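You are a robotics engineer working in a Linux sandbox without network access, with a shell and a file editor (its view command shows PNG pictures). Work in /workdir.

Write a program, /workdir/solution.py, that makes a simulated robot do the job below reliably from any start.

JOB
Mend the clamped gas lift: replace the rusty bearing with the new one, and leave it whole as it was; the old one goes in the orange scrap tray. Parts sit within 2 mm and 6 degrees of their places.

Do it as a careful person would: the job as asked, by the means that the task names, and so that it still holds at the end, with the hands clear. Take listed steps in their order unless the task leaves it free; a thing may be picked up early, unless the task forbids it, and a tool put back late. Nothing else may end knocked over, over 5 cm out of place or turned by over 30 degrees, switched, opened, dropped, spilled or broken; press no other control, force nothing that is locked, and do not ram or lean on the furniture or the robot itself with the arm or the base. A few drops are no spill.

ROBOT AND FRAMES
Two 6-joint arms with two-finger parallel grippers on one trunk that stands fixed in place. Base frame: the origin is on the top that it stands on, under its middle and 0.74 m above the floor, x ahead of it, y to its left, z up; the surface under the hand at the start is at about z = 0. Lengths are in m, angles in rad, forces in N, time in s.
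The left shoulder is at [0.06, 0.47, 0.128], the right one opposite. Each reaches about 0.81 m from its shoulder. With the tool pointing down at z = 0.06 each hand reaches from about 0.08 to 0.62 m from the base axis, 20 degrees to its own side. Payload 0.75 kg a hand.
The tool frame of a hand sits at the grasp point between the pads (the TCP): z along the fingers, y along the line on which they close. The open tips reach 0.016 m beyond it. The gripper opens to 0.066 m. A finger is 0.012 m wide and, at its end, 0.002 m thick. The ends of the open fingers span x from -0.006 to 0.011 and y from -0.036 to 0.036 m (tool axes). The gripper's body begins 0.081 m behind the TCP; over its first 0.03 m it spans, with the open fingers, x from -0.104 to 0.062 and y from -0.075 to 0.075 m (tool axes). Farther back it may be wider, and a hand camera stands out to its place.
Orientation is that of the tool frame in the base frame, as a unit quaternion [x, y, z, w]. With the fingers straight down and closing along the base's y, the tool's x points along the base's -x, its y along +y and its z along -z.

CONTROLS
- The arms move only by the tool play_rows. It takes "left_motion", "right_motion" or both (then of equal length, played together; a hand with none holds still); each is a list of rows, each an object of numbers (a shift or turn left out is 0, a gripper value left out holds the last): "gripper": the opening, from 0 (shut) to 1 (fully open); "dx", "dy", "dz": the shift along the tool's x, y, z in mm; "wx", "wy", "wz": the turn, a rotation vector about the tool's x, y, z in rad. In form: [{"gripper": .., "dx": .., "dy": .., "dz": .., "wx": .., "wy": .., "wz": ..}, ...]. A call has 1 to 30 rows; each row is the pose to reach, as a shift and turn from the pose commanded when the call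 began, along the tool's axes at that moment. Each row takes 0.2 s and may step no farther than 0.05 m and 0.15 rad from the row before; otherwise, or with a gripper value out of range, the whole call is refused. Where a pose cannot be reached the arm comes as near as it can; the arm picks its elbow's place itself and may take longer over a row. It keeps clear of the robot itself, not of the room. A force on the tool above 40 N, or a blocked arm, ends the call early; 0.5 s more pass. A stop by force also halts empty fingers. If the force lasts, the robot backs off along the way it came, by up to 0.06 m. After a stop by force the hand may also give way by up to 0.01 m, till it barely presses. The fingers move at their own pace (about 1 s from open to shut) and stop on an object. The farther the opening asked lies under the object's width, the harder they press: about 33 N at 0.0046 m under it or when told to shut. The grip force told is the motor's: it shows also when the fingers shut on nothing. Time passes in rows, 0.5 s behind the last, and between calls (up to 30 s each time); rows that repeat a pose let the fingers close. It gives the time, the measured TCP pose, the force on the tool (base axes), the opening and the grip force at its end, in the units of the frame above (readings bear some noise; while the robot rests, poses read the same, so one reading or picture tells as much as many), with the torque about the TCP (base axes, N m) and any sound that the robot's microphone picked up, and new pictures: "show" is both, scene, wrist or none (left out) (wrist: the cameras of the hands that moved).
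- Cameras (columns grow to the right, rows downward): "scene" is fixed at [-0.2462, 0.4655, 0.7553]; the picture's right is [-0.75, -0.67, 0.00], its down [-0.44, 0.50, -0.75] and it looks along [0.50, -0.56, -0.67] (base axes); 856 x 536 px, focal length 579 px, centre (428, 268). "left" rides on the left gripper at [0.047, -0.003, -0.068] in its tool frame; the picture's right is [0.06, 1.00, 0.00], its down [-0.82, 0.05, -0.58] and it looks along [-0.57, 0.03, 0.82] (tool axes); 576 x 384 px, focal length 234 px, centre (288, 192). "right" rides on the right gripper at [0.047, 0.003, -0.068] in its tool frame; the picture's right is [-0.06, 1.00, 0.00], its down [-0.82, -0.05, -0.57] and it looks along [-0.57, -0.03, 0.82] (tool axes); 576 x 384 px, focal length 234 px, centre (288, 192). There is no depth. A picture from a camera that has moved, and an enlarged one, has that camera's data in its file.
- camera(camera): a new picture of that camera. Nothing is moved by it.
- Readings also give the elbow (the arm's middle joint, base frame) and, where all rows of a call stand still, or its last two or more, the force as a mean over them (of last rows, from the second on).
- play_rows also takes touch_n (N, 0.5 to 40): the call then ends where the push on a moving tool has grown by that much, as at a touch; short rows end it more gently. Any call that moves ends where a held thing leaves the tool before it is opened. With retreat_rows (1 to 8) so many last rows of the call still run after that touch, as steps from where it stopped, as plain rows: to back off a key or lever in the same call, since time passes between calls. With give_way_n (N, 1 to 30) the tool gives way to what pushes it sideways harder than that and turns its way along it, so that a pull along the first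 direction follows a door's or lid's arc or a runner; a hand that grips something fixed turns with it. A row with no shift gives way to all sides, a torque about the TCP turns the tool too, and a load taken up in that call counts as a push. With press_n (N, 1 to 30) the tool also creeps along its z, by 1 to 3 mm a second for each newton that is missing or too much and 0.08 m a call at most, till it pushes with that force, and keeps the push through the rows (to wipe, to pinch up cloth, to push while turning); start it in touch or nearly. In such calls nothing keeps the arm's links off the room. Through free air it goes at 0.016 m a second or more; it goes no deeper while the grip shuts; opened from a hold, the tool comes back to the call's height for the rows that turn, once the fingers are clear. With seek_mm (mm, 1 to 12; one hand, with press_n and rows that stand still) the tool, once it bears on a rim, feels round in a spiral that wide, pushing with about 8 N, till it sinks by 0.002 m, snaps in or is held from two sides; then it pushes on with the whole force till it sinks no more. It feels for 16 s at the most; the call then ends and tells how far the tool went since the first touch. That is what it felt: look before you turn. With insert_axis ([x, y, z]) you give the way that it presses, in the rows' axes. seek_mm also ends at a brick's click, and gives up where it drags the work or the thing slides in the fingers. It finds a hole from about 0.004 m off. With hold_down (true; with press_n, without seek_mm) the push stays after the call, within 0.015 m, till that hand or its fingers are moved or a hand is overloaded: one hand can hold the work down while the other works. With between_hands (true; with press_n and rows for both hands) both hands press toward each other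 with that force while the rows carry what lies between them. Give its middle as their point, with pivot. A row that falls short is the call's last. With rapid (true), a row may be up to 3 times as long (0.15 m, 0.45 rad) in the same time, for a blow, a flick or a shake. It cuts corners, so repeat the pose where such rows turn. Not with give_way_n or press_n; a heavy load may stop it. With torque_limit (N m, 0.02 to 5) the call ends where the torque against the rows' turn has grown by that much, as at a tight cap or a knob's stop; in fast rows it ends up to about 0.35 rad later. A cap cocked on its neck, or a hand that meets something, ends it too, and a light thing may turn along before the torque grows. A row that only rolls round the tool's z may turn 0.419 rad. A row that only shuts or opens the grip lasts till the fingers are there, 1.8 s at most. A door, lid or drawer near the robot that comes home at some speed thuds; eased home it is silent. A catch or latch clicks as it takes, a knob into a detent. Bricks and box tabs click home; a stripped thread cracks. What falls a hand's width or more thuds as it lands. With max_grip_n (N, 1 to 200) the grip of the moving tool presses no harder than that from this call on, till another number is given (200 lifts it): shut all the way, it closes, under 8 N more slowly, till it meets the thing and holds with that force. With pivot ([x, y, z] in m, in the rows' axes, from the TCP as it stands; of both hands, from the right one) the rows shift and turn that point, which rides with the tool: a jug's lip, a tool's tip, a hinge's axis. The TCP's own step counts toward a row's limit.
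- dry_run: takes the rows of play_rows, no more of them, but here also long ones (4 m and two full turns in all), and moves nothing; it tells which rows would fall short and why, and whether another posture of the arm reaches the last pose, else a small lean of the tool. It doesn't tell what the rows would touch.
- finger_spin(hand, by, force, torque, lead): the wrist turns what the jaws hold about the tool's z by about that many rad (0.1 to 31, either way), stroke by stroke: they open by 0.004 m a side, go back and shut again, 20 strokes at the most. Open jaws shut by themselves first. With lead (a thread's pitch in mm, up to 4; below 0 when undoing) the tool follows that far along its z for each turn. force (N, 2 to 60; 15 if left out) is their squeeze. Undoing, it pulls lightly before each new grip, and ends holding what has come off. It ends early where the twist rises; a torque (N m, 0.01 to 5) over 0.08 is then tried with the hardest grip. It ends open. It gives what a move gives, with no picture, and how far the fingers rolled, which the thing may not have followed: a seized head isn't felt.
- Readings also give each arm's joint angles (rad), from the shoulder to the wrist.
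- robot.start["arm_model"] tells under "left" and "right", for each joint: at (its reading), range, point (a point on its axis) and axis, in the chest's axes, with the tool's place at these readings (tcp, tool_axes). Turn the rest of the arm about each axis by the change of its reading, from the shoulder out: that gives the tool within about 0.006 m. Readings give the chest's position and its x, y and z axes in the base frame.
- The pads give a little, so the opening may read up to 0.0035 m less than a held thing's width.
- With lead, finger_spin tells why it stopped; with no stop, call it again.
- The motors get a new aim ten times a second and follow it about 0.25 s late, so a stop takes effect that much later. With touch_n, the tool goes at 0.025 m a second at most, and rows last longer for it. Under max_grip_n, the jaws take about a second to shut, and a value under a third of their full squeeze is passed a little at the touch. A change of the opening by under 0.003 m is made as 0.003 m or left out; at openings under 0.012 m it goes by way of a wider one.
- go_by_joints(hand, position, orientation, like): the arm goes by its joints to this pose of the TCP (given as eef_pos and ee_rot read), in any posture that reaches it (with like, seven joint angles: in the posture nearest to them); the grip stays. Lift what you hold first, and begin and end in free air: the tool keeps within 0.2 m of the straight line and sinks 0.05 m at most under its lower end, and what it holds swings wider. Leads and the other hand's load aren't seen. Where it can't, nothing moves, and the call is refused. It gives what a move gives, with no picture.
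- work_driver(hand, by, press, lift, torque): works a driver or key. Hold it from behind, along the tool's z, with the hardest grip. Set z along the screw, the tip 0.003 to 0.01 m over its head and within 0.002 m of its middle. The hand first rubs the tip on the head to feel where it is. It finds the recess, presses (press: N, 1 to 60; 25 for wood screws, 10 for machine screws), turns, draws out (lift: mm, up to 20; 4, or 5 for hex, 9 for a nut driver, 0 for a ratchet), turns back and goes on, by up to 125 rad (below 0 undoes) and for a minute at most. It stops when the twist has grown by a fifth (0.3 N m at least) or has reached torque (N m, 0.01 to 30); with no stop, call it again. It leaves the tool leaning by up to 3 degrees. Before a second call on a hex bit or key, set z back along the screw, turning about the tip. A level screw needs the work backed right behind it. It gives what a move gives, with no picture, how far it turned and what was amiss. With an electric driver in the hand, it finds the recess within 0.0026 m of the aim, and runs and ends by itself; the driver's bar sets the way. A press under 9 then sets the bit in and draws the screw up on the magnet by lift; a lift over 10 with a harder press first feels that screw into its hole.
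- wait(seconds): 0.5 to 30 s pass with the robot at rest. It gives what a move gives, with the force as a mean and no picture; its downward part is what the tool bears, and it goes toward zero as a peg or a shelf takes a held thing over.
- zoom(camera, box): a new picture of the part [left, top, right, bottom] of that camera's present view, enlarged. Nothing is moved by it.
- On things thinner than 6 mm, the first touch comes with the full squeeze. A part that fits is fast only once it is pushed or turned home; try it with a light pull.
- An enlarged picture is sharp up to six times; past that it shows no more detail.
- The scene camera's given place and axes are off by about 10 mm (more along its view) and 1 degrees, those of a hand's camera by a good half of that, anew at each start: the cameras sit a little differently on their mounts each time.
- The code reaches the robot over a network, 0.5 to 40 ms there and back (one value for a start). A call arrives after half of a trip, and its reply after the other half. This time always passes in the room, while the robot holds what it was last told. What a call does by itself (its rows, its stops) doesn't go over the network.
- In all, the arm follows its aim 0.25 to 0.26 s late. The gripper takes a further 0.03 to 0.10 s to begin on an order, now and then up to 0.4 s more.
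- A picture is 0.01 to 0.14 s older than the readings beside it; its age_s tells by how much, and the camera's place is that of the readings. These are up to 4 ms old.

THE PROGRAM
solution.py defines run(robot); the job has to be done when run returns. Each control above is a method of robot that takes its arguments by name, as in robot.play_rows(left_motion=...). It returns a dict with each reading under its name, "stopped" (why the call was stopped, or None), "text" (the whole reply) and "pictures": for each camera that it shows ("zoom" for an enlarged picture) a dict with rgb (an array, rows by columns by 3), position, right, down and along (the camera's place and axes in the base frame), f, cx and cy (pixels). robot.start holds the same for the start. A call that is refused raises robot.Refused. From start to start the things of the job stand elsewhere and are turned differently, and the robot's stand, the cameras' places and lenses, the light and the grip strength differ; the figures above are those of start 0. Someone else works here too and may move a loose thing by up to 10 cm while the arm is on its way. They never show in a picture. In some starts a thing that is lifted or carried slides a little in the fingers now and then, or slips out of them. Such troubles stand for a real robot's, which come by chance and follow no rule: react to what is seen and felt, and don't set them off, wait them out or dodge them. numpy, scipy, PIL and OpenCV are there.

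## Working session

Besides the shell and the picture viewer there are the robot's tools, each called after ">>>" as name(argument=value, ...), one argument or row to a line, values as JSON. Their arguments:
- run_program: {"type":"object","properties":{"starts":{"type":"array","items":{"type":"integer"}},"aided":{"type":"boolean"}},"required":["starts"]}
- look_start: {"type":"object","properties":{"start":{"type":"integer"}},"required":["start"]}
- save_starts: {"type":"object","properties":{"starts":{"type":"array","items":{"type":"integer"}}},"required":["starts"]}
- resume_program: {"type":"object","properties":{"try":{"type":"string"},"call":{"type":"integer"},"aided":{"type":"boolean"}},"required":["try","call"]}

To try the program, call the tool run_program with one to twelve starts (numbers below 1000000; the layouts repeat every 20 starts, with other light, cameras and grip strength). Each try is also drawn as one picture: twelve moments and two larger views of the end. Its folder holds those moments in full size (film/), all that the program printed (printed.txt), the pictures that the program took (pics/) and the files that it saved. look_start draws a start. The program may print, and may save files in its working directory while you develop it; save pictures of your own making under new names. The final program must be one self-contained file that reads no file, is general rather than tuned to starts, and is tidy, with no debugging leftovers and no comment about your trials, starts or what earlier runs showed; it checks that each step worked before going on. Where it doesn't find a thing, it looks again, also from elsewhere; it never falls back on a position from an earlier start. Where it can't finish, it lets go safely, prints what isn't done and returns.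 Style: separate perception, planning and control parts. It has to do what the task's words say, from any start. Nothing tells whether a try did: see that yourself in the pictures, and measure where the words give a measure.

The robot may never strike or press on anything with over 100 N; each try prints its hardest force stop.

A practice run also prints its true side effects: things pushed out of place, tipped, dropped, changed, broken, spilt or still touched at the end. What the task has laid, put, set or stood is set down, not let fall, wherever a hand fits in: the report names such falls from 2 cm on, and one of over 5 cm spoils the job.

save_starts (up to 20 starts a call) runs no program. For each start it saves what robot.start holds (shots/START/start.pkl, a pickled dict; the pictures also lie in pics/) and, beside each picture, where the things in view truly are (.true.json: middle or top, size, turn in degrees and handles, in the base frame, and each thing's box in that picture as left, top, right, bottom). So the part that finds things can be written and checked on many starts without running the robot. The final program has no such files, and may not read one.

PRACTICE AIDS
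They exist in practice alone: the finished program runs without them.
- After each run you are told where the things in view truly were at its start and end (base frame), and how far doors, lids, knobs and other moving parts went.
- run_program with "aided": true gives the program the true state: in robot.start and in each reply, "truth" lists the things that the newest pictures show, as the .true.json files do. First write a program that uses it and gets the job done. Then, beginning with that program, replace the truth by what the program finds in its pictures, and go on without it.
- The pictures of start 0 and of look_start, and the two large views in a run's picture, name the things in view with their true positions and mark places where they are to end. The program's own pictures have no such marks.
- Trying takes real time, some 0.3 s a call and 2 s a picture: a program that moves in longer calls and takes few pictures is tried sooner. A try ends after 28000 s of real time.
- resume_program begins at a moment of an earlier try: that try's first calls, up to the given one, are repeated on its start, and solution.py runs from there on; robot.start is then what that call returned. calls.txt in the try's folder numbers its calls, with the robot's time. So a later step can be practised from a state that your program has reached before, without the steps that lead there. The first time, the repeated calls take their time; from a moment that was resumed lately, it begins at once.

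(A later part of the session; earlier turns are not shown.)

```bash
cd /workdir && cat src/30_plan.py
```

```text
# ---------------------------------------------------------------------------------------------------------
# Planning
# ---------------------------------------------------------------------------------------------------------

PITCH = np.radians(30)        # of the fingers from the upright
FLAT_PITCH = np.radians(40)   # reaches farther, and keeps the camera off what stands ahead
BACK_PITCH = np.radians(-35)  # with which a toppled part is set down; the tube needs more
TUBE_PITCH = np.radians(-50)
LEAST_SWING = np.radians(20)  # between hand and arm, seen from above: the wrist's roll ends short of none
CRUISE = 0.25                 # the height at which hands and loads pass over the lift
TUCK = 0.3                    # the distance from the shoulder at which a hand swings round it
NEAREST_BERTH = 0.28          # from the shoulder
REACH = 0.65                  # from the shoulder
FULL_OPENING = 66 * MM
LIMB_RADIUS = 0.04


def cruise(load):
    """The height at which a hand carries a load: the tube clears the rod even if it slides down a little."""
    return CRUISE + 0.06 * (load is TUBE)


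def ahead(axes):
    """The level direction in which the fingers lean."""
    return unit(np.cross(UP, axes[:, 1]))


def pitch_of(axes):
    return np.arctan2(axes[:, 2] @ ahead(axes), -axes[2, 2])


def tool_axes(azimuth, pitch=PITCH):
    """Fingers pointing down and leaning toward azimuth, the camera on top."""
    z = np.sin(pitch) * heading(azimuth) - np.cos(pitch) * UP
    x = np.cos(pitch) * heading(azimuth) + np.sin(pitch) * UP
    return np.column_stack([x, np.cross(z, x), z])


class Chain:
    """The kinematics of one arm, from the model that the robot tells."""

    def __init__(self, side, model, chest):
        self.side = side
        self.used = [i for i, axis in enumerate(model["axis"]) if np.linalg.norm(axis) > 0.5]
        self.at = np.array(model["at"])[self.used]
        self.limits = np.array(model["range"])[self.used]
        self.points = np.array(model["point"])[self.used] + chest
        self.directions = unit(np.array(model["axis"])[self.used])
        self.tcp = np.array(model["tcp"]) + chest
        self.axes = Rotation.from_matrix(np.array(model["tool_axes"]).T).as_matrix()
        self.shoulder = self.points[0]
        self.inward = -np.sign(self.shoulder[1])
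        self.lean = Lean(self)

    def forward(self, angles):
        """The TCP, the tool's axes, the Jacobian and the joints' places."""
        rotation, shift, points, directions = np.eye(3), np.zeros(3), [], []
        for point, direction, angle in zip(self.points, self.directions, angles - self.at):
            points.append(rotation @ point + shift)
            directions.append(rotation @ direction)
            step = turn(direction * angle)
            shift = shift + rotation @ (point - step @ point)
            rotation = rotation @ step
        tcp = rotation @ self.tcp + shift
        points, directions = np.array(points), np.array(directions)
        return tcp, rotation @ self.axes, np.vstack([np.cross(directions, tcp - points).T, directions.T]), points

    def inverse(self, tcp, axes, seed):
        """The joint angles near seed for a pose, and by how much they miss it."""
        angles, weights = np.array(seed, float), np.array([1, 1, 1, 0.2, 0.2, 0.2])
        for _ in range(60):
            now, now_axes, jacobian, _ = self.forward(angles)
            miss = weights * np.concatenate([tcp - now, turn_of(axes @ now_axes.T)])
            if np.linalg.norm(miss) < 2e-6:
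                break
            jacobian = jacobian * weights[:, None]
            step = np.linalg.solve(jacobian.T @ jacobian + 1e-5 * np.eye(6), jacobian.T @ miss)
            angles = np.clip(angles + step * min(1, 0.3 / np.abs(step).max()), *self.limits.T)
        return angles, float(np.linalg.norm(miss))

    def azimuth(self, point):
        return float(np.arctan2(point[1] - self.shoulder[1], point[0] - self.shoulder[0]))

    def swing(self, point, axes):
        """The angle from the arm to the hand, seen from above."""
        return wrap(self.azimuth(self.shoulder + ahead(axes)) - self.azimuth(point))

    def stance(self, point, pitch=PITCH):
        """The usual axes of the tool at a point."""
        return tool_axes(self.azimuth(point) + self.inward * LEAST_SWING, pitch)

    def rod_stance(self, tip):
        return self.stance(tip, FLAT_PITCH if self.side == "left" else PITCH)

    def polar(self, point, axes):
        return np.array([apart(point, self.shoulder), self.azimuth(point), point[2], self.swing(point, axes),
                         pitch_of(axes)])

    def pose(self, distance, azimuth, z, swing, pitch=PITCH):
        return at_height(self.shoulder + distance * heading(azimuth), z), tool_axes(azimuth + swing, pitch)

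    def tucked(self, azimuth, z=CRUISE):
        """A pose with the arm drawn in, turned by azimuth from straight ahead toward the other arm."""
        return self.pose(TUCK, self.inward * azimuth, z, self.inward * LEAST_SWING)

    def posture(self, tcp, axes):
        """The joint angles for a pose, with the elbow up and the wrist bent down."""
        swing = self.inward * self.swing(tcp, axes)
        seed = [self.inward * self.azimuth(tcp), 0.2, 1.2, 0.2 * np.sign(swing), 1.1, wrap(np.pi - swing)]
        return self.inverse(tcp, axes, seed)[0]

    def reaches(self, point, axes):
        """Whether a pose lies well within the joints' ranges and away from the stretched elbow and wrist."""
        tcp = point - axes @ FINGER_CORNER
        angles = self.posture(tcp, axes)
        angles, miss = self.inverse(tcp, self.lean.skew(angles).T @ axes, angles)
        return miss < 1e-4 and np.abs(self.limits.T - angles).min() > 0.06 and angles[2] > 0.65 and angles[4] > 0.2

    def slack(self, angles):
        """How far each joint sags behind its command, and how far friction holds it back."""
        joints = self.forward(angles)[3]
        shoulder = 0.0015 + 0.084 * apart(joints[4], joints[0]) ** 2
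        return (np.array([0, -shoulder, -0.008, 0.0023 * np.sign(angles[3]), -0.0015, 0]),
                np.array([0.0022, 0.0035 + 0.52 * shoulder, 0.0088, 0.0035, 0.0045, 0.002]))

    def route(self, start, goal):
        """Poses from one polar pose to another: up first, and round the shoulder with the arm drawn in.

        To swing to the arm's other side, the hand rolls round the long way. Corners beyond reach are cut."""
        if start[3] * goal[3] < 0:
            before, after = (np.array([TUCK, start[1], goal[2], np.sign(end[3]) * LEAST_SWING, PITCH])
                             for end in (start, goal))
            roll = np.linspace(self.posture(*self.pose(*before)), self.posture(*self.pose(*after)), 45)
            return self.route(start, before) + [self.forward(angles)[:2] for angles in roll] + self.route(after, goal)
        corners = [start, np.array([*start[:2], goal[2], start[3], max(start[4], PITCH)])]
        if abs(goal[1] - start[1]) > 0.5:
            corners += [np.array([TUCK, end[1], goal[2], end[3], PITCH]) for end in (start, goal)]
        corners.append(goal)
        poses = []
        for a, b in zip(corners, corners[1:]):
            change = b - a
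            length = np.linalg.norm(change[:3] * [1, max(a[0], b[0]), 1])
            count = int(max(length / 0.03, abs(change[1] + change[3]) / 0.12, abs(change[4]) / 0.06)) + 1
            poses += [self.pose(*(a + change * k / count)) for k in range(1, count + 1)]
        return [pose for pose in poses[:-1] if self.reaches(*pose)] + poses[-1:]


class Lean:
    """How far a tool truly leans from its reading in any posture, as follows from the postures that were measured.

    The lean is taken to come from an offset in each joint and in the tool's mount, and a little from elsewhere."""

    def __init__(self, chain):
        self.chain, self.measured, self.weights = chain, [], []

    def sources(self, angles):
        _, axes, jacobian, _ = self.chain.forward(angles)
        return angles, np.hstack([jacobian[3:5], 0.5 * axes[:2]])

    @staticmethod
    def likeness(a, b):
        return a[1] @ b[1].T + 0.1 * np.exp(-2 * np.sum((a[0] - b[0]) ** 2)) * np.eye(2)

    def learn(self, angles, skew):
        self.measured = [(sources, lean) for sources, lean in self.measured
                         if np.linalg.norm(sources[0] - angles) > 0.3]
        self.measured.append((self.sources(angles), turn_of(skew)[:2]))
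        sources, leans = zip(*self.measured)
        gram = np.block([[self.likeness(a, b) for b in sources] for a in sources])
        self.weights = np.linalg.solve(gram + 0.002 * np.eye(len(gram)), np.concatenate(leans)).reshape(-1, 2)

    def skew(self, angles):
        """The rotation from the tool's axes as read to its true ones."""
        here, lean = self.sources(angles), np.zeros(3)
        for (sources, _), weight in zip(self.measured, self.weights):
            lean[:2] += self.likeness(here, sources) @ weight
        return turn(lean)


def hand_points(opening):
    """Points on the fingers, and on the gripper's body and the camera, in the tool frame."""
    fingers = [FINGER_CORNER + [x, side * (opening / 2 + y), -back]
               for back in np.array([0, 6, 12, 20, 32, 50]) * MM for side in (-1, 1)
               for x in np.linspace(-0.165 * back, FINGER_TIP_WIDTH + 0.3 * back, 3)
               for y in (0, 2 * MM + 0.3 * back)]
    rail = [(x * (0.033 - 0.2 * abs(y)), y, -0.075) for x in (-1, 0, 1) for y in np.linspace(-0.075, 0.075, 9)]
    housing = [(x, y, -0.095) for x in np.linspace(-0.104, -0.04, 5) for y in np.linspace(-0.03, 0.03, 5)]
    camera = [(x, y, -0.06) for x in (0.04, 0.065) for y in (-0.012, 0.012)]
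    return np.array(fingers), np.array(rail + housing + camera)


def clearance(points, obstacles):
    """The least gap between some points and some obstacles, which are upright cylinders: x, y, radius and top."""
    beside = apart(points[:, None], obstacles[:, :3]) - obstacles[:, 2]
    return np.maximum(beside, points[:, 2:] - obstacles[:, 3]).min(initial=1)


def room(chain, point, axes, opening, obstacles):
    """The room round the fingers, and round the rest of the hand and the forearm: none at 0, enough from 1."""
    fingers, body = (point + (points - FINGER_CORNER) @ axes.T for points in hand_points(opening))
    wrist = point - np.linspace(0.13, 0.22, 5)[:, None] * axes[:, 2]
    forearm = wrist[-1] + np.linspace(0, 0.14, 7)[:, None] * (0.35 * UP - heading(chain.azimuth(wrist[-1])))
    limb = clearance(np.vstack([wrist, forearm]), obstacles) - LIMB_RADIUS
    return clearance(fingers, obstacles) / (5 * MM), min(clearance(body, obstacles), limb) / (20 * MM)


def rank_stances(chain, point, opening, obstacles, shunned, normal, most_askew):
    """The axes with which a hand can work at a point, each after its cost, the best first.

    The best ones are unlike the shunned ones, and close along the level line of a face with the given normal;
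    most_askew limits the sine of the angle from that line."""
    stances = []
    for swing, side, pitch in product(np.arange(LEAST_SWING, 2.1, np.radians(5)), (1, -1), (PITCH, FLAT_PITCH)):
        axes = tool_axes(chain.azimuth(point) + side * chain.inward * swing, pitch)
        fingers, body = room(chain, point, axes, opening, obstacles)
        askew = abs(normal @ axes[:, 1])
        if askew <= most_askew and body > -0.25 and all(chain.reaches(at_height(point, z), axes)
                                                        for z in (point[2], CRUISE)):
            crowding = max(1 - fingers, 0) + 2 * max(1 - body, 0) + 6 * max(0.3 - body, 0)
            awkwardness = 0.15 * swing + 0.1 * (side < 0) + 0.8 * (pitch != PITCH)
            tried = sum(axes[:, 1] @ other[:, 1] > np.cos(0.25) for other in shunned)
            stances.append((crowding + awkwardness + 0.5 * tried + 2 * askew, axes))
    return sorted(stances, key=lambda stance: stance[0])


class Bench:
    """What is known of the table and of the things on it."""

    def __init__(self):
        self.tips, self.levels = {}, {}  # the rod's tip and the table's height, as each side's hand measures them
        self.stack = {part: part.seat for part in COVERS + (RUSTY,)}  # what is on the rod, and how far over its tip
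        self.loose = {}  # the tops of the parts that are off the rod
        self.plate = self.board = self.tray = self.table = None
        self.leaflet = np.zeros((0, 3))

    def seated(self, part):
        return self.stack.get(part) == part.seat

    def note_on_rod(self, side, part, top):
        """Notes how high a part is on the rod: in its seat, unless its top is clearly seen elsewhere."""
        height = top[2] - self.tips[side][2]
        self.stack[part] = part.seat if abs(height - part.seat) < part.doubt else height
        self.loose.pop(part, None)

    def note_held(self, part):
        self.stack.pop(part, None)
        self.loose.pop(part, None)

    def obstacles(self, side, but=None):
        """What stands on the table, as upright cylinders: x, y, radius and top."""
        tip, level = self.tips.get(side, self.tips["left"]), self.levels.get(side, 0)
        rows = [TRUNK, (*tip[:2], 0.026 if TUBE in self.stack else 0.015, level + ROD_HEIGHT + CAP.seat)]
        rows += [(*peg[:2], radius * MM, self.board.place[2] + top * MM) for radius, top in ((7, 12), (3, 20))
                 for peg in self.board.place + PEGS @ self.board.axes.T]
        rows += [(*top[:2], part.radius, top[2]) for part, top in self.loose.items() if part is not but]
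        rows += [(*point[:2], 0.01, point[2]) for point in self.leaflet]
        boxes = [(tip, self.plate.axes, PLATE_SIZE, PLATE_HEIGHT), (tip, self.plate.axes, CLAMP_SIZE, CLAMP_HEIGHT)]
        if self.tray:
            boxes.append((self.tray.place, self.tray.axes, TRAY_SIZE, TRAY_HEIGHT))
        for middle, axes, size, height in boxes:
            edge = Outline.rectangle(size, 0).placed(middle, axes).points[::2]
            rows += [(*point[:2], 2 * MM, level + height) for point in edge]
        return np.array(rows)

    def berths(self, part, chains, pitch):
        """Spots of bare table where a part can wait with room for the hands of some arms, the best first.

        The parts wait in the open before a shoulder, far from the table's edges; the tall tube beyond the others."""
        (grid, bare), obstacles = self.table, self.obstacles(chains[0].side, part)
        distance, azimuth = (0.35, 0.03) if part is not TUBE else (0.48, 0.13) if pitch == PITCH else (0.33, 0.25)
        wish = chains[0].shoulder + distance * heading(chains[0].inward * azimuth)
        caution = 1.3 if len(chains) == 1 else 0.6
        free = ndimage.distance_transform_edt(np.pad(bare, 1))[1:-1, 1:-1] * apart(grid[0, 0], grid[0, 1])
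        spots = grid[::2, ::2][free[::2, ::2] > max(part.radius, part.height / 2) + 0.014 * caution]
        for chain in chains:
            spots = spots[(apart(spots, chain.shoulder) > NEAREST_BERTH) & (apart(spots, chain.shoulder) < REACH)]
        gaps = (apart(spots[:, None], obstacles[:, :3]) - obstacles[:, 2]).min(1)
        spots = spots[gaps > part.radius + 0.023 * caution]
        stages = {(cruise(part), PITCH), (part.hang + 0.035, pitch), (part.hang, pitch), (part.hang, PITCH)}
        for spot in spots[np.argsort(apart(spots, wish))]:
            near = obstacles[apart(obstacles[:, :3], spot) < 0.3]
            poses = [(chain, at_height(spot, z), chain.stance(spot, each)) for chain in chains for z, each in stages]
            if (all(min(room(*pose, part.opening, near)) > caution for pose in poses)
                    and all(chain.reaches(point, axes) for chain, point, axes in poses)):
                yield at_height(spot, self.levels[chains[0].side])

    def lookout(self, chain, place):
        """The pose at the cruising height that comes nearest over a place with room for the hand."""
        azimuth = chain.inward * np.clip(chain.inward * chain.azimuth(place), -0.8, 1.7)
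        for distance in np.linspace(np.clip(apart(place, chain.shoulder), NEAREST_BERTH, REACH), NEAREST_BERTH, 10):
            pose = chain.pose(distance, azimuth, CRUISE, chain.inward * LEAST_SWING)
            if chain.reaches(*pose) and min(room(chain, *pose, FULL_OPENING, self.obstacles(chain.side))) > 1:
                break
        return pose

    def haunts(self, chain, part):
        """The places round which an arm looks for a loose part, from where it was last outward."""
        last = self.loose.get(part, self.tips[chain.side])
        places = [chain.pose(distance, chain.inward * azimuth, 0, 0)[0] for distance, azimuth in
                  ((TUCK, -0.5), (0.5, 0), (TUCK, 0.3), (TUCK, 1), (0.5, 0.7), (0.5, 1.3), (TUCK, 1.7))]
        return [last] + sorted(places, key=lambda place: apart(place, last))
```

```bash
cd /workdir && cat src/40_arm.py src/45_scout.py
```

```text
# ---------------------------------------------------------------------------------------------------------
# Control
# ---------------------------------------------------------------------------------------------------------

TOUCH_FORCE = 13  # what the joints' friction alone doesn't show
PRESS_FORCE = 28  # drives the cap home


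class Arm:
    """One arm. Its poses are those of the point between the lowest corners of the two pads."""

    def __init__(self, robot, side):
        self.robot, self.side = robot, side
        self.chain = Chain(side, robot.start["arm_model"][side], np.array(robot.start["chest position"]))
        self.lean = self.chain.lean
        self.bias = np.zeros(3)
        self.load, self.hang, self.width = None, 0.0, 0.0  # the held part, how low it may hang and its width
        self.partner, self.parked = None, True
        self.gains, self.heard = None, ""
        self.take(robot.start)
        self.commanded = self.tcp, self.read_axes
        view = View(robot.start["pictures"][side])
        self.told_mount = self.read_axes.T @ (view.position - self.tcp), self.read_axes.T @ view.axes
        self.mount = self.told_mount

    def take(self, reply):
        self.tcp = np.array(reply[self.side + "_eef_pos"])
        self.read_axes = Rotation.from_quat(reply[self.side + "_ee_rot"]).as_matrix()
        self.angles = np.array(reply[self.side + "_joint angles"])[self.chain.used]
        self.opening = reply[self.side + "_grip_width"]
        self.push = reply[self.side + "_ft_force"][2]
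        self.heard += reply.get("heard") or ""

    @property
    def axes(self):
        return self.lean.skew(self.angles) @ self.read_axes

    @property
    def point(self):
        return self.tcp + self.axes @ FINGER_CORNER

    @property
    def eye(self):
        return self.tcp + self.axes @ self.mount[0]

    def look(self, middle=None, half=None):
        """A view from the hand, of everything or of what lies within half of middle, with the camera's true pose."""
        if middle is None:
            view = View(self.robot.camera(camera=self.side)["pictures"][self.side], self.gains)
        else:
            reply = self.robot.zoom(camera=self.side, box=self.box(middle, half))
            view = View(reply["pictures"]["zoom"], self.gains)
        self.read_axes = view.axes @ self.told_mount[1].T
        self.tcp = view.position - self.read_axes @ self.told_mount[0]
        view.position, view.axes = self.eye, self.axes @ self.mount[1]
        return view

    def box(self, middle, half):
        told = self.robot.start["pictures"][self.side]
        local = (self.axes.T @ (middle - self.tcp) - self.mount[0]) @ self.mount[1]
        size, depth = np.array(told["rgb"].shape[1::-1], float), max(local[2], 0.02)
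        reach = size / 2 * np.clip(2 * told["f"] * half / depth / size[1], 1 / 6, 1)
        pixel = np.clip(np.array([told["cx"], told["cy"]]) + told["f"] * local[:2] / depth, reach, size - reach)
        return np.concatenate([pixel - reach, pixel + reach]).tolist()

    def calibrate(self):
        """Measures the camera's colour cast on the table, and its place on the hand against the fingers."""
        self.gains = self.look().balance()
        for half in (0.07, 0.042):
            view = self.look(self.point, half)
            fingers = find_fingers(view, self.tcp, self.axes, self.opening)
            if fingers.share < 0.6:
                return False
            self.mount = fingers.axes.T @ (view.position - fingers.place), fingers.axes.T @ view.axes
        return True

    def level(self, up, point):
        """Learns that what seems to be the direction up is upright; gives where a point seen just now then is."""
        change = turn(np.cross(up, UP))
        self.lean.learn(self.angles, change @ self.lean.skew(self.angles))
        return self.tcp + change @ (point - self.tcp)

    def rows(self, poses):
        tcp, axes = self.commanded
        return [dict(zip(("dx", "dy", "dz", "wx", "wy", "wz"),
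                         np.concatenate([axes.T @ (p - tcp) / MM, turn_of(axes.T @ a)]).tolist())) for p, a in poses]

    def play(self, poses, opening=None, **options):
        """Sends poses of the TCP as rows."""
        rows = self.rows(poses)
        if opening is not None:
            rows = [dict(row, gripper=float(np.clip(opening / FULL_OPENING, 0, 1))) for row in rows]
        reply = self.robot.play_rows(**{self.side + "_motion": rows}, **options)
        self.take(reply)
        self.commanded = poses[-1]
        trouble = reply["stopped"] or next((name for name in reply if "out of reach" in name), None)
        if self.load and self.opening < self.width - 7 * MM or "left the tool" in (trouble or ""):
            self.load, trouble = None, "it has slipped out of the fingers"
        if trouble:
            self.commanded = self.tcp, self.read_axes
            self.swing_to(self.point, self.axes, self.angles)
            raise Mishap(trouble)

    def command(self, point, axes, angles, friction=0.0, lead=1.0):
        """The pose to ask for, so that the soft joints come to a pose; and their angles there."""
        tcp, read_axes = point - axes @ FINGER_CORNER, self.lean.skew(angles).T @ axes
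        goal, _ = self.chain.inverse(tcp, read_axes, angles)
        sag, drag = self.chain.slack(goal)
        extra = self.chain.forward(goal)[2] @ (sag + lead * drag * np.clip((goal - angles) * friction, -1, 1))
        weight = self.load.sag * UP if self.load else 0
        return (tcp + self.bias + weight + extra[:3], turn(extra[3:]) @ read_axes), goal

    def swing_to(self, point, axes, angles):
        """Goes to a pose by the joints, through free air, and into the posture nearest to some angles."""
        (tcp, read_axes), angles = self.command(point, axes, angles)
        like = np.zeros(7)
        like[self.chain.used] = angles
        try:
            self.take(self.robot.go_by_joints(hand=self.side, position=tcp.tolist(), like=like.tolist(),
                                              orientation=Rotation.from_matrix(read_axes).as_quat().tolist()))
        except self.robot.Refused as refusal:
            raise Mishap(str(refusal)) from refusal
        self.commanded = tcp, read_axes

    def follow(self, path, opening=None, lead=1.0):
        """Goes through poses, leading each joint by its friction while it moves."""
        angles, _ = self.chain.inverse(self.tcp, self.read_axes, self.angles)
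        poses = [self.commanded]
        for point, axes in path:
            pose, angles = self.command(point, axes, angles, len(path) / 0.0012, lead)
            poses += self.steps(poses[-1], pose)
        poses += [poses[-1], self.command(*path[-1], angles)[0]]
        for first in range(1, len(poses), 30):
            self.play(poses[first:first + 30], opening)

    @staticmethod
    def steps(start, end, shift=0.045, angle=0.14):
        """Poses that lead from one pose to another in steps no longer than shift and angle."""
        rotation = turn_of(end[1] @ start[1].T)
        count = int(max(np.linalg.norm(end[0] - start[0]) / shift, np.linalg.norm(rotation) / angle)) + 1
        return [(start[0] + (end[0] - start[0]) * k, turn(rotation * k) @ start[1])
                for k in np.arange(1, count + 1) / count]

    def move(self, point, axes, step=0.025, opening=None, lead=1.0):
        """Goes straight to a pose."""
        self.follow(self.steps((self.point, self.axes), (point, axes), step, 0.1), opening, lead)

    def settle(self, point, axes, level=0.8 * MM, height=MM, step=0.015, opening=None):
        """Goes to a pose and corrects until it is within level and height of it, more gently after an overshoot."""
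        lead = 1.0
        for _ in range(8):
            before = point - self.point
            self.move(point, axes, step, opening, lead)
            miss = point - self.point
            if self.push > 1.5 * TOUCH_FORCE and miss[2] < 0:
                raise Mishap("something is in the way")
            if miss @ before < -0.5 * before @ before:
                lead *= 0.75
            else:
                self.bias += np.clip(0.7 * miss - 0.35 * np.clip(miss, -1.5 * MM, 1.5 * MM), -3 * MM, 3 * MM)
                self.bias = np.clip(self.bias, -12 * MM, 12 * MM)
            if np.hypot(*miss[:2]) < level and abs(miss[2]) < height:
                break
        if np.linalg.norm(miss) > max(4 * MM, 2 * height):
            raise Mishap("the hand doesn't get to its place")

    def sink(self, point, axes, stride, lag=4.5 * MM, force=TOUCH_FORCE):
        """Goes down to a point, stride by stride; tells whether it got there, held up by less than lag and force."""
        for z in np.append(np.arange(self.point[2] - stride, point[2] + MM, -stride), point[2]):
            self.move(at_height(point, z), axes, step=max(stride / 5, 1.5 * MM))
            if self.point[2] - z > lag + (self.load.sag if self.load else 0) or self.push > force:
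                return False
            self.bias += 0.4 * np.clip(at_height(point - self.point, 0), -MM, MM)
        return True

    def can_reach(self, point, axes):
        """Whether the robot lets the hand come down to a pose, with some room to spare toward the shoulder."""
        point = point - 0.015 * heading(self.chain.azimuth(point)) - 8 * MM * UP
        poses = [self.command(p, axes, self.chain.posture(p, axes))[0] for p in (point + 0.1 * UP, point)]
        text = self.robot.dry_run(**{self.side + "_motion": self.rows(poses)})["text"]
        must_roll = self.chain.swing(point, axes) * self.chain.swing(self.point, self.axes) < 0
        return "fall short" not in text or (must_roll and "another posture" in text)

    def fly(self, point, axes, opening=None):
        """Goes to the cruising height over a point."""
        goal = self.chain.polar(at_height(point, cruise(self.load)), axes)
        self.follow(self.chain.route(self.chain.polar(self.point, self.axes), goal), opening)

    def park(self):
        """Withdraws to the arm's own side."""
        if not self.parked:
            self.fly(*self.chain.tucked(0))
            self.parked = True

    def travel(self, point, axes, opening=None):
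        """Goes to the cruising height over a point, once the other arm is out of the way."""
        self.partner.park()
        self.parked = False
        self.fly(point, axes, opening)

    def best_stance(self, point, opening, obstacles, shunned=(), normal=UP, most_askew=1):
        """The cost of the best way for the hand to work at a point, and its axes; these are None if there is none."""
        stances = rank_stances(self.chain, point, opening, obstacles, shunned, normal, most_askew)
        return next(((cost, axes) for cost, axes in stances if self.can_reach(point, axes)), (np.inf, None))

    def grip(self, part):
        self.play([self.commanded] * 4, 0, max_grip_n=part.squeeze)
        self.load, self.hang, self.width = part, part.height, self.opening

    def release(self, opening):
        """Stops pushing and opens the fingers where they are."""
        self.load = None
        self.play([self.commanded] * 2, opening)
        self.move(self.point, self.axes)


# ---------------------------------------------------------------------------------------------------------
# Scouting
# ---------------------------------------------------------------------------------------------------------

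class Scout:
    """Takes the hands' cameras to where they can find things, and notes on the bench what they show."""

    def __init__(self, robot, bench):
        self.robot, self.bench = robot, bench

    # The fixed things

    def overviews(self, arm):
        """Wide views: from the scene camera, then from a hand on its way round its shoulder."""
        yield View(self.robot.start["pictures"]["scene"])
        yield View(self.robot.camera(camera="scene")["pictures"]["scene"])
        yield from self.look_round(arm, (0.7, 1.1, 0.3))

    @staticmethod
    def look_round(arm, azimuths):
        for azimuth in azimuths:
            arm.travel(*arm.chain.tucked(azimuth))
            yield arm.look()

    def spot(self, arm, find, name):
        for view in self.overviews(arm):
            sighting = find(view)
            if sighting:
                return sighting
        raise Mishap(f"the {name} can't be found")

    @staticmethod
    def wake(arm):
        """Turns a hand into its working posture at its own side, and calibrates its camera."""
        arm.partner.park()
        point, axes = arm.chain.tucked(0, LEAFLET_HEIGHT + 0.07)
        arm.swing_to(point, axes, arm.chain.posture(point, axes))
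        for z in (0.12, 0.18, 0.08):
            arm.move(at_height(point, z), axes, opening=FULL_OPENING)
            if arm.calibrate():
                return
        raise Mishap(f"the {arm.side} camera doesn't show the fingers")

    def level_on_board(self, arm, axes):
        """Levels a hand, just over the board, against the board's face."""
        bench = self.bench
        yaws = turn_of(bench.board.axes)[2] + np.radians(range(-8, 9, 2))
        for _ in range(3):
            arm.move(bench.board.place + 0.08 * UP, axes, opening=FULL_OPENING)
            board = find_rectangle(arm.look(), bench.board.place, BOARD_SIZE, 0.025, yaws)
            if board.share < 0.7:
                return False
            bench.board = board._replace(place=arm.level(board.axes[:, 2], board.place))
            bench.levels[arm.side] = bench.board.place[2] - BOARD_HEIGHT
            if tilt_of(board.axes) < np.radians(1):
                return True
        return False

    def measure_board(self, arm):
        bench = self.bench
        bench.board = self.spot(arm, find_board, "peg board")
        for _ in range(3):
            arm.travel(bench.board.place, arm.chain.stance(bench.board.place))
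            bench.board = find_board(arm.look(), bench.board.place, 0.2) or bench.board
            _, axes = arm.best_stance(bench.board.place + 0.08 * UP, FULL_OPENING, bench.obstacles(arm.side))
            if axes is not None:
                arm.travel(bench.board.place, axes)
                if self.level_on_board(arm, axes):
                    return
        raise Mishap("the peg board can't be measured")

    def level_on_lift(self, arm, tip):
        """Levels a hand, just over the whole lift, against the line from its plate to its cap."""
        tube = self.sight(arm, TUBE, tip + TUBE.seat * UP, 5 * MM, 20 * MM)
        cap = tube and self.sight(arm, CAP, tube.place + (CAP.seat - TUBE.seat) * UP, 3 * MM, 3 * MM)
        if not cap:
            return False
        foot = cap.place - (CAP.seat + ROD_HEIGHT - PLATE_HEIGHT) * UP
        plate = find_rectangle(arm.look(foot, 0.11), foot, PLATE_SIZE, 0.035, np.radians(range(0, 180, 3)))
        if plate.share < 0.4:
            return False
        up, self.bench.plate = unit(cap.place - plate.place), plate
        self.bench.tips[arm.side] = arm.level(up, cap.place) - CAP.seat * UP
        return up[2] > np.cos(np.radians(1))

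    def measure_lift(self, arm, tip):
        """Finds the rod's tip under the cap, near tip, and levels the hand there."""
        axes = arm.chain.rod_stance(tip)
        back = -0.05 * ahead(axes)
        arm.travel(tip + back, axes, FULL_OPENING)
        for _ in range(7):
            patch = find_patch(arm.look(tip, 0.07), CAP.paint, tip + CAP.seat * UP, 0.07, np.pi * CAP.radius ** 2)
            if patch:
                tip = at_height(patch.place, tip[2])
            if patch and apart(tip, arm.eye) < 6 * MM:
                if self.level_on_lift(arm, tip):
                    self.bench.levels.setdefault(arm.side, self.bench.tips[arm.side][2] - ROD_HEIGHT)
                    return
                tip = self.bench.tips.get(arm.side, tip)
            arm.move(at_height(tip + (arm.point - arm.eye if patch else 2 * back), CRUISE + 0.015), axes)
        raise Mishap(f"the {arm.side} hand can't measure the lift")

    def survey(self, left, right):
        """Calibrates both hands, and finds the lift, the board, the leaflet and the bare table."""
        bench = self.bench
        self.wake(left)
        self.measure_lift(left, self.spot(left, find_lift, "lift").place)
        views = [left.look(), *self.look_round(left, (1.1, 0.5))]
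        self.wake(right)
        self.measure_board(right)
        bench.loose[NEW] = bench.board.place + NEW.height * UP
        views += self.look_round(right, (-0.2, 0.4, 1.2))
        self.measure_lift(right, bench.tips["left"])
        bench.table, bench.leaflet = map_table(views + [right.look()])

    def approach_tray(self, arm):
        """Brings a hand over the middle of the tray; gives the middle of its floor and the hand's axes there."""
        bench, level = self.bench, self.bench.levels[arm.side]
        bench.tray = bench.tray or self.spot(arm, find_tray, "scrap tray")
        arm.travel(*bench.lookout(arm.chain, bench.tray.place - 0.1 * heading(arm.chain.azimuth(bench.tray.place))))
        bench.tray = find_tray(arm.look(), bench.tray.place, 0.25, 0.06) or self.spot(arm, find_tray, "scrap tray")
        _, axes = arm.best_stance(at_height(bench.tray.place, level + TRAY_FLOOR), RUSTY.opening,
                                  bench.obstacles(arm.side, RUSTY))
        if axes is None:
            raise Mishap("the hand doesn't fit into the tray")
        arm.travel(bench.tray.place, axes)
        for _ in range(3):
            tray = self.look_into_tray(arm, axes)
            if tray is None or apart(tray.place, arm.point) > 0.04:
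                break
            bench.tray = tray
            if apart(tray.place, arm.point) < 0.015:
                return at_height(tray.place, level + TRAY_FLOOR), axes
        raise Mishap("the tray isn't where it was")

    def look_into_tray(self, arm, axes):
        arm.move(at_height(self.bench.tray.place, self.bench.levels[arm.side] + 0.075), axes)
        return find_tray(arm.look(), self.bench.tray.place, 0.2, 0.06)

    # The parts

    @staticmethod
    def sight(arm, part, guess, search, depth, turns=UPRIGHT):
        """A part's top within search of guess and within depth of its height; or None."""
        size = max(part.radius, part.height / 2) if turns is LYING else part.radius
        return find_part(arm.look(guess, size + search + 3 * MM), part, guess, search, depth, turns)

    def hover(self, arm, part, top, axes, depth, turns=UPRIGHT):
        """Brings the open fingers just over a part's top, and sights it from there."""
        arm.settle(top + 0.015 * UP, axes, 2 * MM, 3 * MM, 0.025, part.opening)
        seen = self.sight(arm, part, top, 8 * MM, depth, turns)
        if seen is None:
            raise Mishap("it isn't where it should be")
        return seen

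    def hover_on_rod(self, arm, part):
        """Hovers over the topmost part on the rod, and notes its height; gives its top."""
        tip = self.bench.tips[arm.side]
        top = self.hover(arm, part, tip + self.bench.stack[part] * UP, arm.chain.rod_stance(tip), 6 * MM).place
        self.bench.note_on_rod(arm.side, part, top)
        return top

    def look_on_rod(self, arm, part):
        """Notes whether a part is the topmost on the rod, and how high."""
        tip = self.bench.tips[arm.side]
        axes = arm.chain.rod_stance(tip)
        arm.travel(tip, axes, part.opening)
        arm.move(tip + (part.mouth + 0.015) * UP, axes)
        seen = self.sight(arm, part, tip + (part.seat + part.mouth) / 2 * UP, 8 * MM,
                          (part.mouth - part.seat) / 2 + 2 * MM)
        self.bench.stack.pop(part, None)
        if seen:
            self.bench.note_on_rod(arm.side, part, seen.place)

    def check_grip(self, arm):
        """Where the held part's top is from the pads' corners, in the tool frame; it may have slid down."""
        for height in np.arange(arm.load.hold, 0, -9 * MM):
            seen = self.sight(arm, arm.load, arm.point + height * UP, 9 * MM, 5 * MM)
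            if seen:
                return arm.axes.T @ (seen.place - arm.point)
        raise Mishap("it doesn't sit squarely in the fingers")

    def locate(self, arm, part, near, within):
        """A loose part within some distance of near, however it lies, as the hand sees it from where it is."""
        level = self.bench.levels[arm.side]
        near = at_height(near, level + part.height)
        view = arm.look(near, within + part.radius)
        seen, face_up = [], [UPRIGHT, UPTURNED] if part.underside else [LEANING]
        for guess in spot_part(view, part, near, within):
            poses = [(guess, 5 * MM, 25 * MM, turns) for turns in face_up]
            poses.append((view.on_level(guess, level + 2 * part.radius), 0.6 * part.height + 4 * MM, 15 * MM, LYING))
            for top, search, depth, turns in poses:
                found = self.sight(arm, part, top, search, depth, turns)
                if found and found.place[2] > top[2] - 0.015:
                    if found.share > CLEAR_SHARE:
                        return found
                    seen.append(found)
        return clearest(seen)

    def look_over(self, arm, part, near):
        """Looks for a loose part from over a place; then again with shut fingers, which hide other spots."""
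        arm.travel(*self.bench.lookout(arm.chain, near), FULL_OPENING)
        near = near if apart(near, arm.point) < 0.15 else arm.point
        seen = self.locate(arm, part, near, 0.25)
        if seen and seen.share > FAIR_SHARE:
            return seen
        arm.play([arm.commanded] * 5, 0.015)
        return clearest([seen, self.locate(arm, part, near, 0.25)])

    def search(self, arm, part):
        """Finds a loose part: where it was last, else with both hands all over the table. Or None."""
        for finder in (arm, arm.partner):
            for near in self.bench.haunts(finder.chain, part):
                seen = self.look_over(finder, part, near)
                if seen and apart(seen.place, finder.point) > 0.06:
                    seen = self.look_over(finder, part, seen.place)
                if seen and seen.share > FAIR_SHARE:
                    self.bench.loose[part] = seen.place
                    return seen
        return None
```

```bash
cd /workdir && cat src/50_job.py; cat mk.sh; cat dev/dbg.py
```

```text
# ---------------------------------------------------------------------------------------------------------
# The job
# ---------------------------------------------------------------------------------------------------------

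ATTEMPTS = 8


class Job:
    def __init__(self, robot):
        self.robot = robot
        self.left, self.right = Arm(robot, "left"), Arm(robot, "right")
        self.left.partner, self.right.partner = self.right, self.left
        self.bench = Bench()
        self.scout = Scout(robot, self.bench)
        self.shunned = []  # the axes with which a hand has failed to pick up the present part
        self.missed = []  # the parts for which a whole search has been in vain, once for each search

    @property
    def busy(self):
        return self.right if self.left.parked else self.left

    # Taking hold

    def grasp(self, arm, part, top, axes, hold, flush):
        """Takes hold of a part, hold under its top; flush says that the pads feel their way to what it lies on.

        One that hangs on the rod over its seat may be askew, so there the pads take whatever width they meet."""
        goal = top - hold * UP - MM * ahead(axes)
        if arm.sink(goal - (0.012 if flush else -2 * MM) * UP, axes, max(3.5 * MM, hold / 4)):
            arm.settle(goal, axes, step=5 * MM)
        elif arm.point[2] > goal[2] + 7 * MM:
            raise Mishap("something is in the way")
        else:
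            goal[2] = arm.point[2]
            arm.settle(goal + 2.5 * MM * UP, axes, height=1.5 * MM)
            arm.move(goal - 2.5 * MM * UP, axes, 2 * MM)
        arm.grip(part)
        askew = part in self.bench.stack and not self.bench.seated(part)
        least = 2 * MM if askew else 2 * part.radius - (9 * MM if part is TUBE else 6 * MM)
        if not least < arm.opening < 2 * part.radius + 2 * MM:
            arm.release(part.opening)
            raise Mishap("the fingers missed it")
        self.bench.note_held(part)
        return goal

    def take_off(self, arm, part):
        """Draws a part off the rod."""
        bench = self.bench
        tip = bench.tips[arm.side]
        axes = arm.chain.rod_stance(tip)
        arm.travel(tip, axes)
        top = self.scout.hover_on_rod(arm, part)
        if part is CAP and RUSTY in bench.stack and list(bench.loose) == [NEW]:
            tip = bench.tips[arm.side] = top - CAP.seat * UP
            bench.stack[CAP] = CAP.seat
        top[2] = (top[2] + 2 * (tip[2] + bench.stack[part])) / 3
        goal = self.grasp(arm, part, top, axes, part.hold, part is BRASS and bench.seated(part))
        if part in (RING, RUSTY):
            self.part_from_washer(arm, goal, axes)
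        arm.move(at_height(goal, tip[2] + part.hang + 0.012), axes, 8 * MM if part is TUBE else 4 * MM)
        self.scout.check_grip(arm)

    def part_from_washer(self, arm, seat, axes):
        """Lifts the held part to the rod's end, and puts it back if the washer under it has come along."""
        part = arm.load
        arm.move(seat + (4 * MM - part.seat) * UP, axes, 4 * MM)
        top = arm.point + arm.axes @ self.scout.check_grip(arm)
        if shows_washer_under(arm.look(top, 0.02), part, top):
            arm.sink(seat, axes, 7 * MM)
            arm.release(part.opening)
            raise Mishap("the washer clings to it")

    def choose_hand(self, arm, part, point, normal):
        """The arm and the axes with which a loose part is best picked up; the other arm only if it does far better."""
        (cost, axes), (other_cost, other_axes) = (
            each.best_stance(point, part.opening, self.bench.obstacles(each.side, part), self.shunned, normal,
                             0.35 if part is TUBE else 1) for each in (arm, arm.partner))
        if axes is None and other_axes is None:
            raise Mishap("no hand reaches it")
        return (arm, axes) if cost < other_cost + 2 else (arm.partner, other_axes)

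    def pick_up(self, arm, part, found, skim=False):
        """Picks up a loose part, with this arm if that goes well; gives how it is turned in the hand.

        With skim, the pads keep clear of what it lies on."""
        turns = turns_like(found.axes)
        hold = 1.4 * part.radius if turns is LYING else min(part.hold, part.height) if skim else part.hold
        arm, axes = self.choose_hand(arm, part, found.place - hold * UP, found.axes[:, 2])
        self.shunned.append(axes)
        arm.travel(found.place, axes, part.opening)
        arm.move(found.place + 0.06 * UP, axes)
        seen = self.scout.sight(arm, part, found.place, 0.03, 0.02, turns)
        if seen is None:
            raise Mishap("it isn't where it should be")
        seen = self.scout.hover(arm, part, seen.place, axes, 8 * MM, turns)
        goal = self.grasp(arm, part, seen.place, axes, hold, part.hang == 0 and not (skim or turns is LYING))
        arm.move(goal + 0.025 * UP, axes, 5 * MM)
        self.shunned.clear()
        if turns is LYING or turns is UPTURNED:
            arm.hang = np.hypot(part.radius, part.height / 2) + 0.018
            return turns
        return turns_like(seen.axes) if np.isclose(pitch_of(axes), PITCH) else LEANING

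    def fetch(self, arm, part):
        """Takes a part from wherever it is, squarely and the right way up.

        One that is out of reach is handed over by way of the table, one that leans is first laid flat, and one
        that has toppled is set down on its far side until it stands."""
        if part in self.bench.stack:
            return self.take_off(arm, part)
        for _ in range(ATTEMPTS):
            found = self.scout.search(arm, part)
            if found is None:
                return self.miss(part)
            turns = self.pick_up(arm, part, found)
            if turns is LYING or turns is UPTURNED:
                self.lay_aside(self.busy, pitch=TUBE_PITCH if part is TUBE else BACK_PITCH)
            elif arm.partner.load:
                self.lay_aside(arm.partner, arm)
            elif turns is LEANING:
                self.lay_aside(arm)
            else:
                return None
        raise Mishap("it doesn't come to stand")

    def miss(self, part):
        """After a search in vain, moves the part that came off just before: the missing one may lie under it."""
        bench = self.bench
        self.missed.append(part)
        if self.missed.count(part) == 3:
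            raise Failure(f"the {part.name} can't be found")
        cover = dict(zip(COVERS[1:] + (RUSTY,), COVERS)).get(part)
        found = cover in bench.loose and self.scout.search(self.right, cover)
        if found:
            bench.loose[part] = found.place
            self.pick_up(self.right, cover, found, skim=True)
            self.lay_aside(self.busy)
        bench.loose.pop(part, None)
        raise Mishap("it isn't on the table")

    # Letting go

    def set_down(self, arm, spot, axes, leave):
        """Lowers the held part until the surface near spot bears it, lets go, and rises into the axes leave.

        Gives the part as it is then seen standing there, or None."""
        part = arm.load
        arm.settle(spot + (arm.hang + 0.012) * UP, axes, 3 * MM, 2 * MM, 0.025)
        if arm.sink(spot - 0.025 * UP, axes, 3.5 * MM):
            raise Mishap("nothing bears it there")
        top = self.bench.loose[part] = at_height(arm.point, spot[2] + part.height)
        arm.release(part.opening)
        arm.move(top + 0.03 * UP, leave, 0.01)
        seen = self.scout.sight(arm, part, top, 10 * MM, 10 * MM)
        if seen:
            self.bench.loose[part] = seen.place
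        return seen

    def lay_aside(self, arm, *others, pitch=PITCH):
        """Sets the held part down on the table with some pitch of the hand, within reach of other arms too."""
        part = arm.load
        for spot in islice(self.bench.berths(part, [each.chain for each in (arm,) + others], pitch), 40):
            axes = arm.chain.stance(spot)
            if arm.can_reach(spot + part.hang * UP, axes):
                arm.travel(spot, axes)
                if pitch != PITCH:
                    arm.move(spot + (arm.hang + 0.04) * UP, axes)
                return self.set_down(arm, spot, arm.chain.stance(spot, pitch), axes)
        raise Failure(f"there is no free spot for the {part.name}")

    @staticmethod
    def press_home(arm, seat, axes):
        """Presses the cap on until it snaps, by aiming the soft arm well under its seat."""
        for depth in (0.028, 0.05):
            arm.sink(seat - depth * UP, axes, 5 * MM, depth, PRESS_FORCE)
            arm.move(seat, axes, 5 * MM)
            if "snap" in arm.heard:
                return
        raise Mishap("it doesn't snap on")

    def thread(self, arm):
        """Lowers the held part over the rod, down to its seat."""
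        part, tip = arm.load, self.bench.tips[arm.side]
        axes = arm.chain.rod_stance(tip)
        arm.travel(tip, axes)
        arm.heard = ""
        held = axes @ self.scout.check_grip(arm)
        arm.settle(tip + (part.height + 8 * MM) * UP - held, axes, 1.5 * MM, 3 * MM)
        if part is TUBE and not arm.sink(tip + (part.mouth + 8 * MM) * UP - held, axes, 15 * MM, 8 * MM):
            raise Mishap("it doesn't go over the cylinder")
        for shift in np.array([(0, 0, 0), (0, 0, 0), (0, 1, 0), (0, -1, 0), (1, 0, 0), (-1, 0, 0)]) * MM:
            aim = tip + shift - axes @ self.scout.check_grip(arm)
            arm.settle(aim + (part.mouth + 3 * MM) * UP, axes, 0.5 * MM, 1.8 * MM, 3 * MM)
            arm.sink(aim + (part.mouth - 8 * MM - part.sag) * UP, axes, 3.7 * MM, 5.5 * MM)
            if arm.point[2] < aim[2] + part.mouth - 2.5 * MM:
                break
        else:
            raise Mishap("it doesn't go on the rod")
        if part is CAP:
            self.press_home(arm, aim + part.seat * UP, axes)
        else:
            arm.sink(aim + (part.seat - 3 * MM) * UP, axes, 7 * MM, 7 * MM)
        self.bench.stack[part] = part.seat
        arm.release(part.opening)

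    # The steps

    def survey(self, _):
        self.scout.survey(self.left, self.right)

    def remove(self, part):
        self.fetch(self.right, part)
        if not self.lay_aside(self.right):
            del self.bench.loose[part]
            raise Mishap("it isn't where it was set down")

    def scrap(self, part):
        arm = self.left
        self.fetch(arm, part)
        floor, axes = self.scout.approach_tray(arm)
        self.set_down(arm, floor, axes, axes)
        tray, seen = self.scout.look_into_tray(arm, axes), self.scout.locate(arm, part, floor, 0.04)
        if not (tray and seen and apart(tray.place, seen.place) < min(TRAY_SIZE) / 2):
            raise Mishap("it isn't in the tray")

    def mount(self, part):
        if not self.bench.seated(part):
            self.fetch(self.right, part)
            self.thread(self.right)
            self.scout.hover_on_rod(self.right, part)
        if not self.bench.seated(part):
            raise Mishap("it doesn't sit in its place")

    def withdraw(self, _):
        self.busy.park()

    def recover(self, part):
        """After a mishap, gets the hand free and empty, and notes what has become of the part."""
        arm, bench = self.busy, self.bench
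        arm.bias = np.zeros(3)
        if arm.load:
            arm.hang = max(arm.hang, 2 * arm.load.radius)
            self.lay_aside(arm)
        elif part and part not in bench.loose:
            bench.loose[part] = at_height(arm.point, bench.levels[arm.side] + part.height)
            arm.release(part.opening)
            self.scout.look_on_rod(arm, part)

    def persist(self, name, step, part):
        """Does a step, beginning again after each mishap."""
        for attempt in range(ATTEMPTS):
            try:
                if attempt:
                    self.recover(part)
                return step(part)
            except (Mishap, self.robot.Refused) as mishap:
                print(f"Trying to {name}: {mishap}")
        raise Failure(f"{ATTEMPTS} attempts have failed")

    def give_up(self):
        """Sets down what the hand holds, right under it if it gets nowhere else, and withdraws."""
        arm = self.busy
        with suppress(Failure, Mishap, self.robot.Refused):
            if arm.load:
                self.lay_aside(arm)
        with suppress(Mishap, self.robot.Refused):
            if arm.load:
                arm.sink(at_height(arm.point, -0.02), arm.axes, 5 * MM)
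                arm.release(FULL_OPENING)
            arm.park()

    def run(self):
        steps = ([("find the things", self.survey, None)]
                 + [(f"take off the {part.name}", self.remove, part) for part in COVERS]
                 + [(f"put the {RUSTY.name} into the tray", self.scrap, RUSTY)]
                 + [(f"put on the {part.name}", self.mount, part) for part in (NEW,) + COVERS[::-1]]
                 + [("withdraw the hands", self.withdraw, None)])
        for done, step in enumerate(steps):
            try:
                self.persist(*step)
            except Exception as failure:  # whatever the reason, the hand has to let go safely
                self.give_up()
                print(f"Stopped: {failure}. Not done: {', '.join(name for name, _, _ in steps[done:])}.")
                return
        print("The lift is mended, and the rusty bearing lies in the tray.")


def run(robot):
    Job(robot).run()
#!/bin/bash
cd /workdir
if [ "$1" = final ]; then cat src/[1-5]*.py > solution.py; else cat src/[1-5]*.py dev/dbg.py ${1:+dev/$1.py} > solution.py; fi
python3 -m py_compile solution.py; python3 -m pyflakes solution.py 2>/dev/null


# ===== debugging hooks =====
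import json, time, traceback
from PIL import Image
np.set_printoptions(precision=3,suppress=True,linewidth=200)
N=[0]; LAST={}; DEPTH=[0]; STEP=['']
def mm(v): return (np.asarray(v)*1e3).round(1)
LOG=open('log.txt','w',buffering=1)
_print=print
def say(*a): _print('%6.1f #%d'%(LAST.get('t',0),LAST.get('n',0)),' '*DEPTH[0],*a,file=LOG)
def print(*a): say('PRINT',*a); _print('%.0f'%LAST.get('t',0),*a)
def keep(name,view,point=np.zeros(3)):
    N[0]+=1; n=f'{N[0]:03d}_{name}'
    Image.fromarray(view.rgb.astype('u1')).save(n+'.png',compress_level=1)
    json.dump(dict(position=view.position.tolist(),right=view.axes[:,0].tolist(),down=view.axes[:,1].tolist(),along=view.axes[:,2].tolist(),f=view.focal,cx=view.middle[0],cy=view.middle[1],point=point.tolist(),gains=view.gains.tolist()),open(n+'.json','w'))
def show(x):
    if isinstance(x,Sighting): return f'<{mm(x.place)} tilt {np.degrees(np.arccos(min(1,x.axes[2,2]))):.1f} sh {x.share:.2f}>'
    if isinstance(x,Part): return x.name
    if isinstance(x,Arm): return x.side
    if isinstance(x,np.ndarray): return str(mm(x)) if x.shape==(3,) else ('az%.0f/%.0f'%tuple(np.degrees([np.arctan2(*ahead(x)[1::-1]),pitch_of(x)])) if x.shape==(3,3) else (str(mm(x).tolist()) if x.ndim==2 and x.shape[1]==3 and len(x)<6 else ''))
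    if isinstance(x,(bool,np.bool_)) or x is None: return str(x)
    if isinstance(x,float): return '%.3f'%x
    if type(x) is tuple: return ' '.join(map(show,x))
    return ''
def trace(owner,name,enter=False,args=True):
    fn=owner[name] if isinstance(owner,dict) else getattr(owner,name)
    def w(*a,**k):
        s=' '.join(filter(None,map(show,a))) if args else ''
        if enter:
            say(name.upper(),s); DEPTH[0]+=1; old=STEP[0]; STEP[0]=name+''.join('_'+x.name.split()[0] for x in a if isinstance(x,Part))
        try: r=fn(*a,**k)
        finally:
            if enter: DEPTH[0]-=1; STEP[0]=old
        if not enter or r is not None: say(name,'' if enter else s,'->',show(r))
        return r
    if isinstance(owner,dict): owner[name]=w
    else: setattr(owner,name,w)
for n in 'shows_washer_under find_part find_rectangle find_patch find_lift spot_part find_fingers'.split(): trace(globals(),n,args=n=='find_part')
for n in 'take_off pick_up fetch set_down lay_aside thread remove scrap mount recover give_up'.split(): trace(Job,n,True)
for n in 'measure_board measure_lift approach_tray look_on_rod look_over search locate hover'.split(): trace(Scout,n,True)
trace(Arm,'best_stance'); trace(Bench,'seated'); trace(Scout,'check_grip')
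_look=Arm.look
def look(s,*a):
    v=_look(s,*a); keep(STEP[0],v,s.point); say(f'pic {N[0]} at',mm(s.point)); return v
Arm.look=look
_settle=Arm.settle
def settle(s,p,*a,**k):
    TRAIL[:]=[mm(p-s.point).tolist()]
    try: _settle(s,p,*a,**k)
    finally: say('settle',len(TRAIL)-1,str(TRAIL).replace(',','').replace("'",''),'bias',mm(s.bias))
TRAIL=[]
_move=Arm.move
def move(s,p,*a,**k):
    _move(s,p,*a,**k); TRAIL.append(mm(p-s.point).tolist()+['F%.0f'%s.push])
Arm.move=move
Arm.settle=settle
_sink=Arm.sink
def sink(s,p,*a,**k):
    TRAIL[:]=[]; r=_sink(s,p,*a,**k); say('sink',r,str(TRAIL).replace(',','').replace("'",''),'off',mm(s.point-p),'at',mm(s.point),'F',LAST.get(s.side+'_ft_force')); return r
Arm.sink=sink
_grip=Arm.grip
def grip(s,*a,**k):
    _grip(s,*a,**k); say('grip',mm(s.opening),LAST[s.side+'_grip_force'],'at',mm(s.point))
Arm.grip=grip
_level=Arm.level
def level(s,*a):
    b=np.degrees(turn_of(s.lean.skew(s.angles))); r=_level(s,*a); say('level',b,'->',np.degrees(turn_of(s.lean.skew(s.angles)))); return r
Arm.level=level
import pickle
_survey=Scout.survey
def survey(s,l,r):
    _survey(s,l,r); b=s.bench
    pickle.dump(dict(tips=b.tips,levels=b.levels,board=tuple(b.board),plate=tuple(b.plate),table=b.table,leaflet=b.leaflet,model=s.robot.start['arm_model'],chest=s.robot.start['chest position']),open('bench.pkl','wb'))
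Scout.survey=survey
class Spy:
    def __init__(s,r): s.r=r; s.start=r.start; s.Refused=r.Refused; s.seen={}
    def __getattr__(s,name):
        def call(**k):
            r=getattr(s.r,name)(**k); n=LAST.get('n',0)+1
            LAST.update({a:b for a,b in r.items() if a not in('pictures','truth')}); LAST['n']=n
            odd={a:b for a,b in r.items() if (a=='stopped' and b) or 'sound' in a or 'reach' in a or 'heard' in a}
            if odd and name!='dry_run': say('!!',name,odd)
            for t in r.get('truth',None) or []:
                if 'centre' in t:
                    key=(t['name'],); sig=(*t['centre'],t['tilt']); old=s.seen.setdefault(key,[])
                    if sig not in old[-2:]: old.append(sig); say('      T',t['name'],t['centre'],'tilt',t['tilt'])
            return r
        return call
_gu=Job.give_up
def give_up_trace(s): say(traceback.format_exc()); _gu(s)
Job.give_up=give_up_trace
_run=run
def run(robot):
    try: _run(Spy(robot))
    except Exception: say(traceback.format_exc()); print('EXC',STEP[0],traceback.format_exc()[-250:])
    print('END cpu',round(time.process_time()))
```

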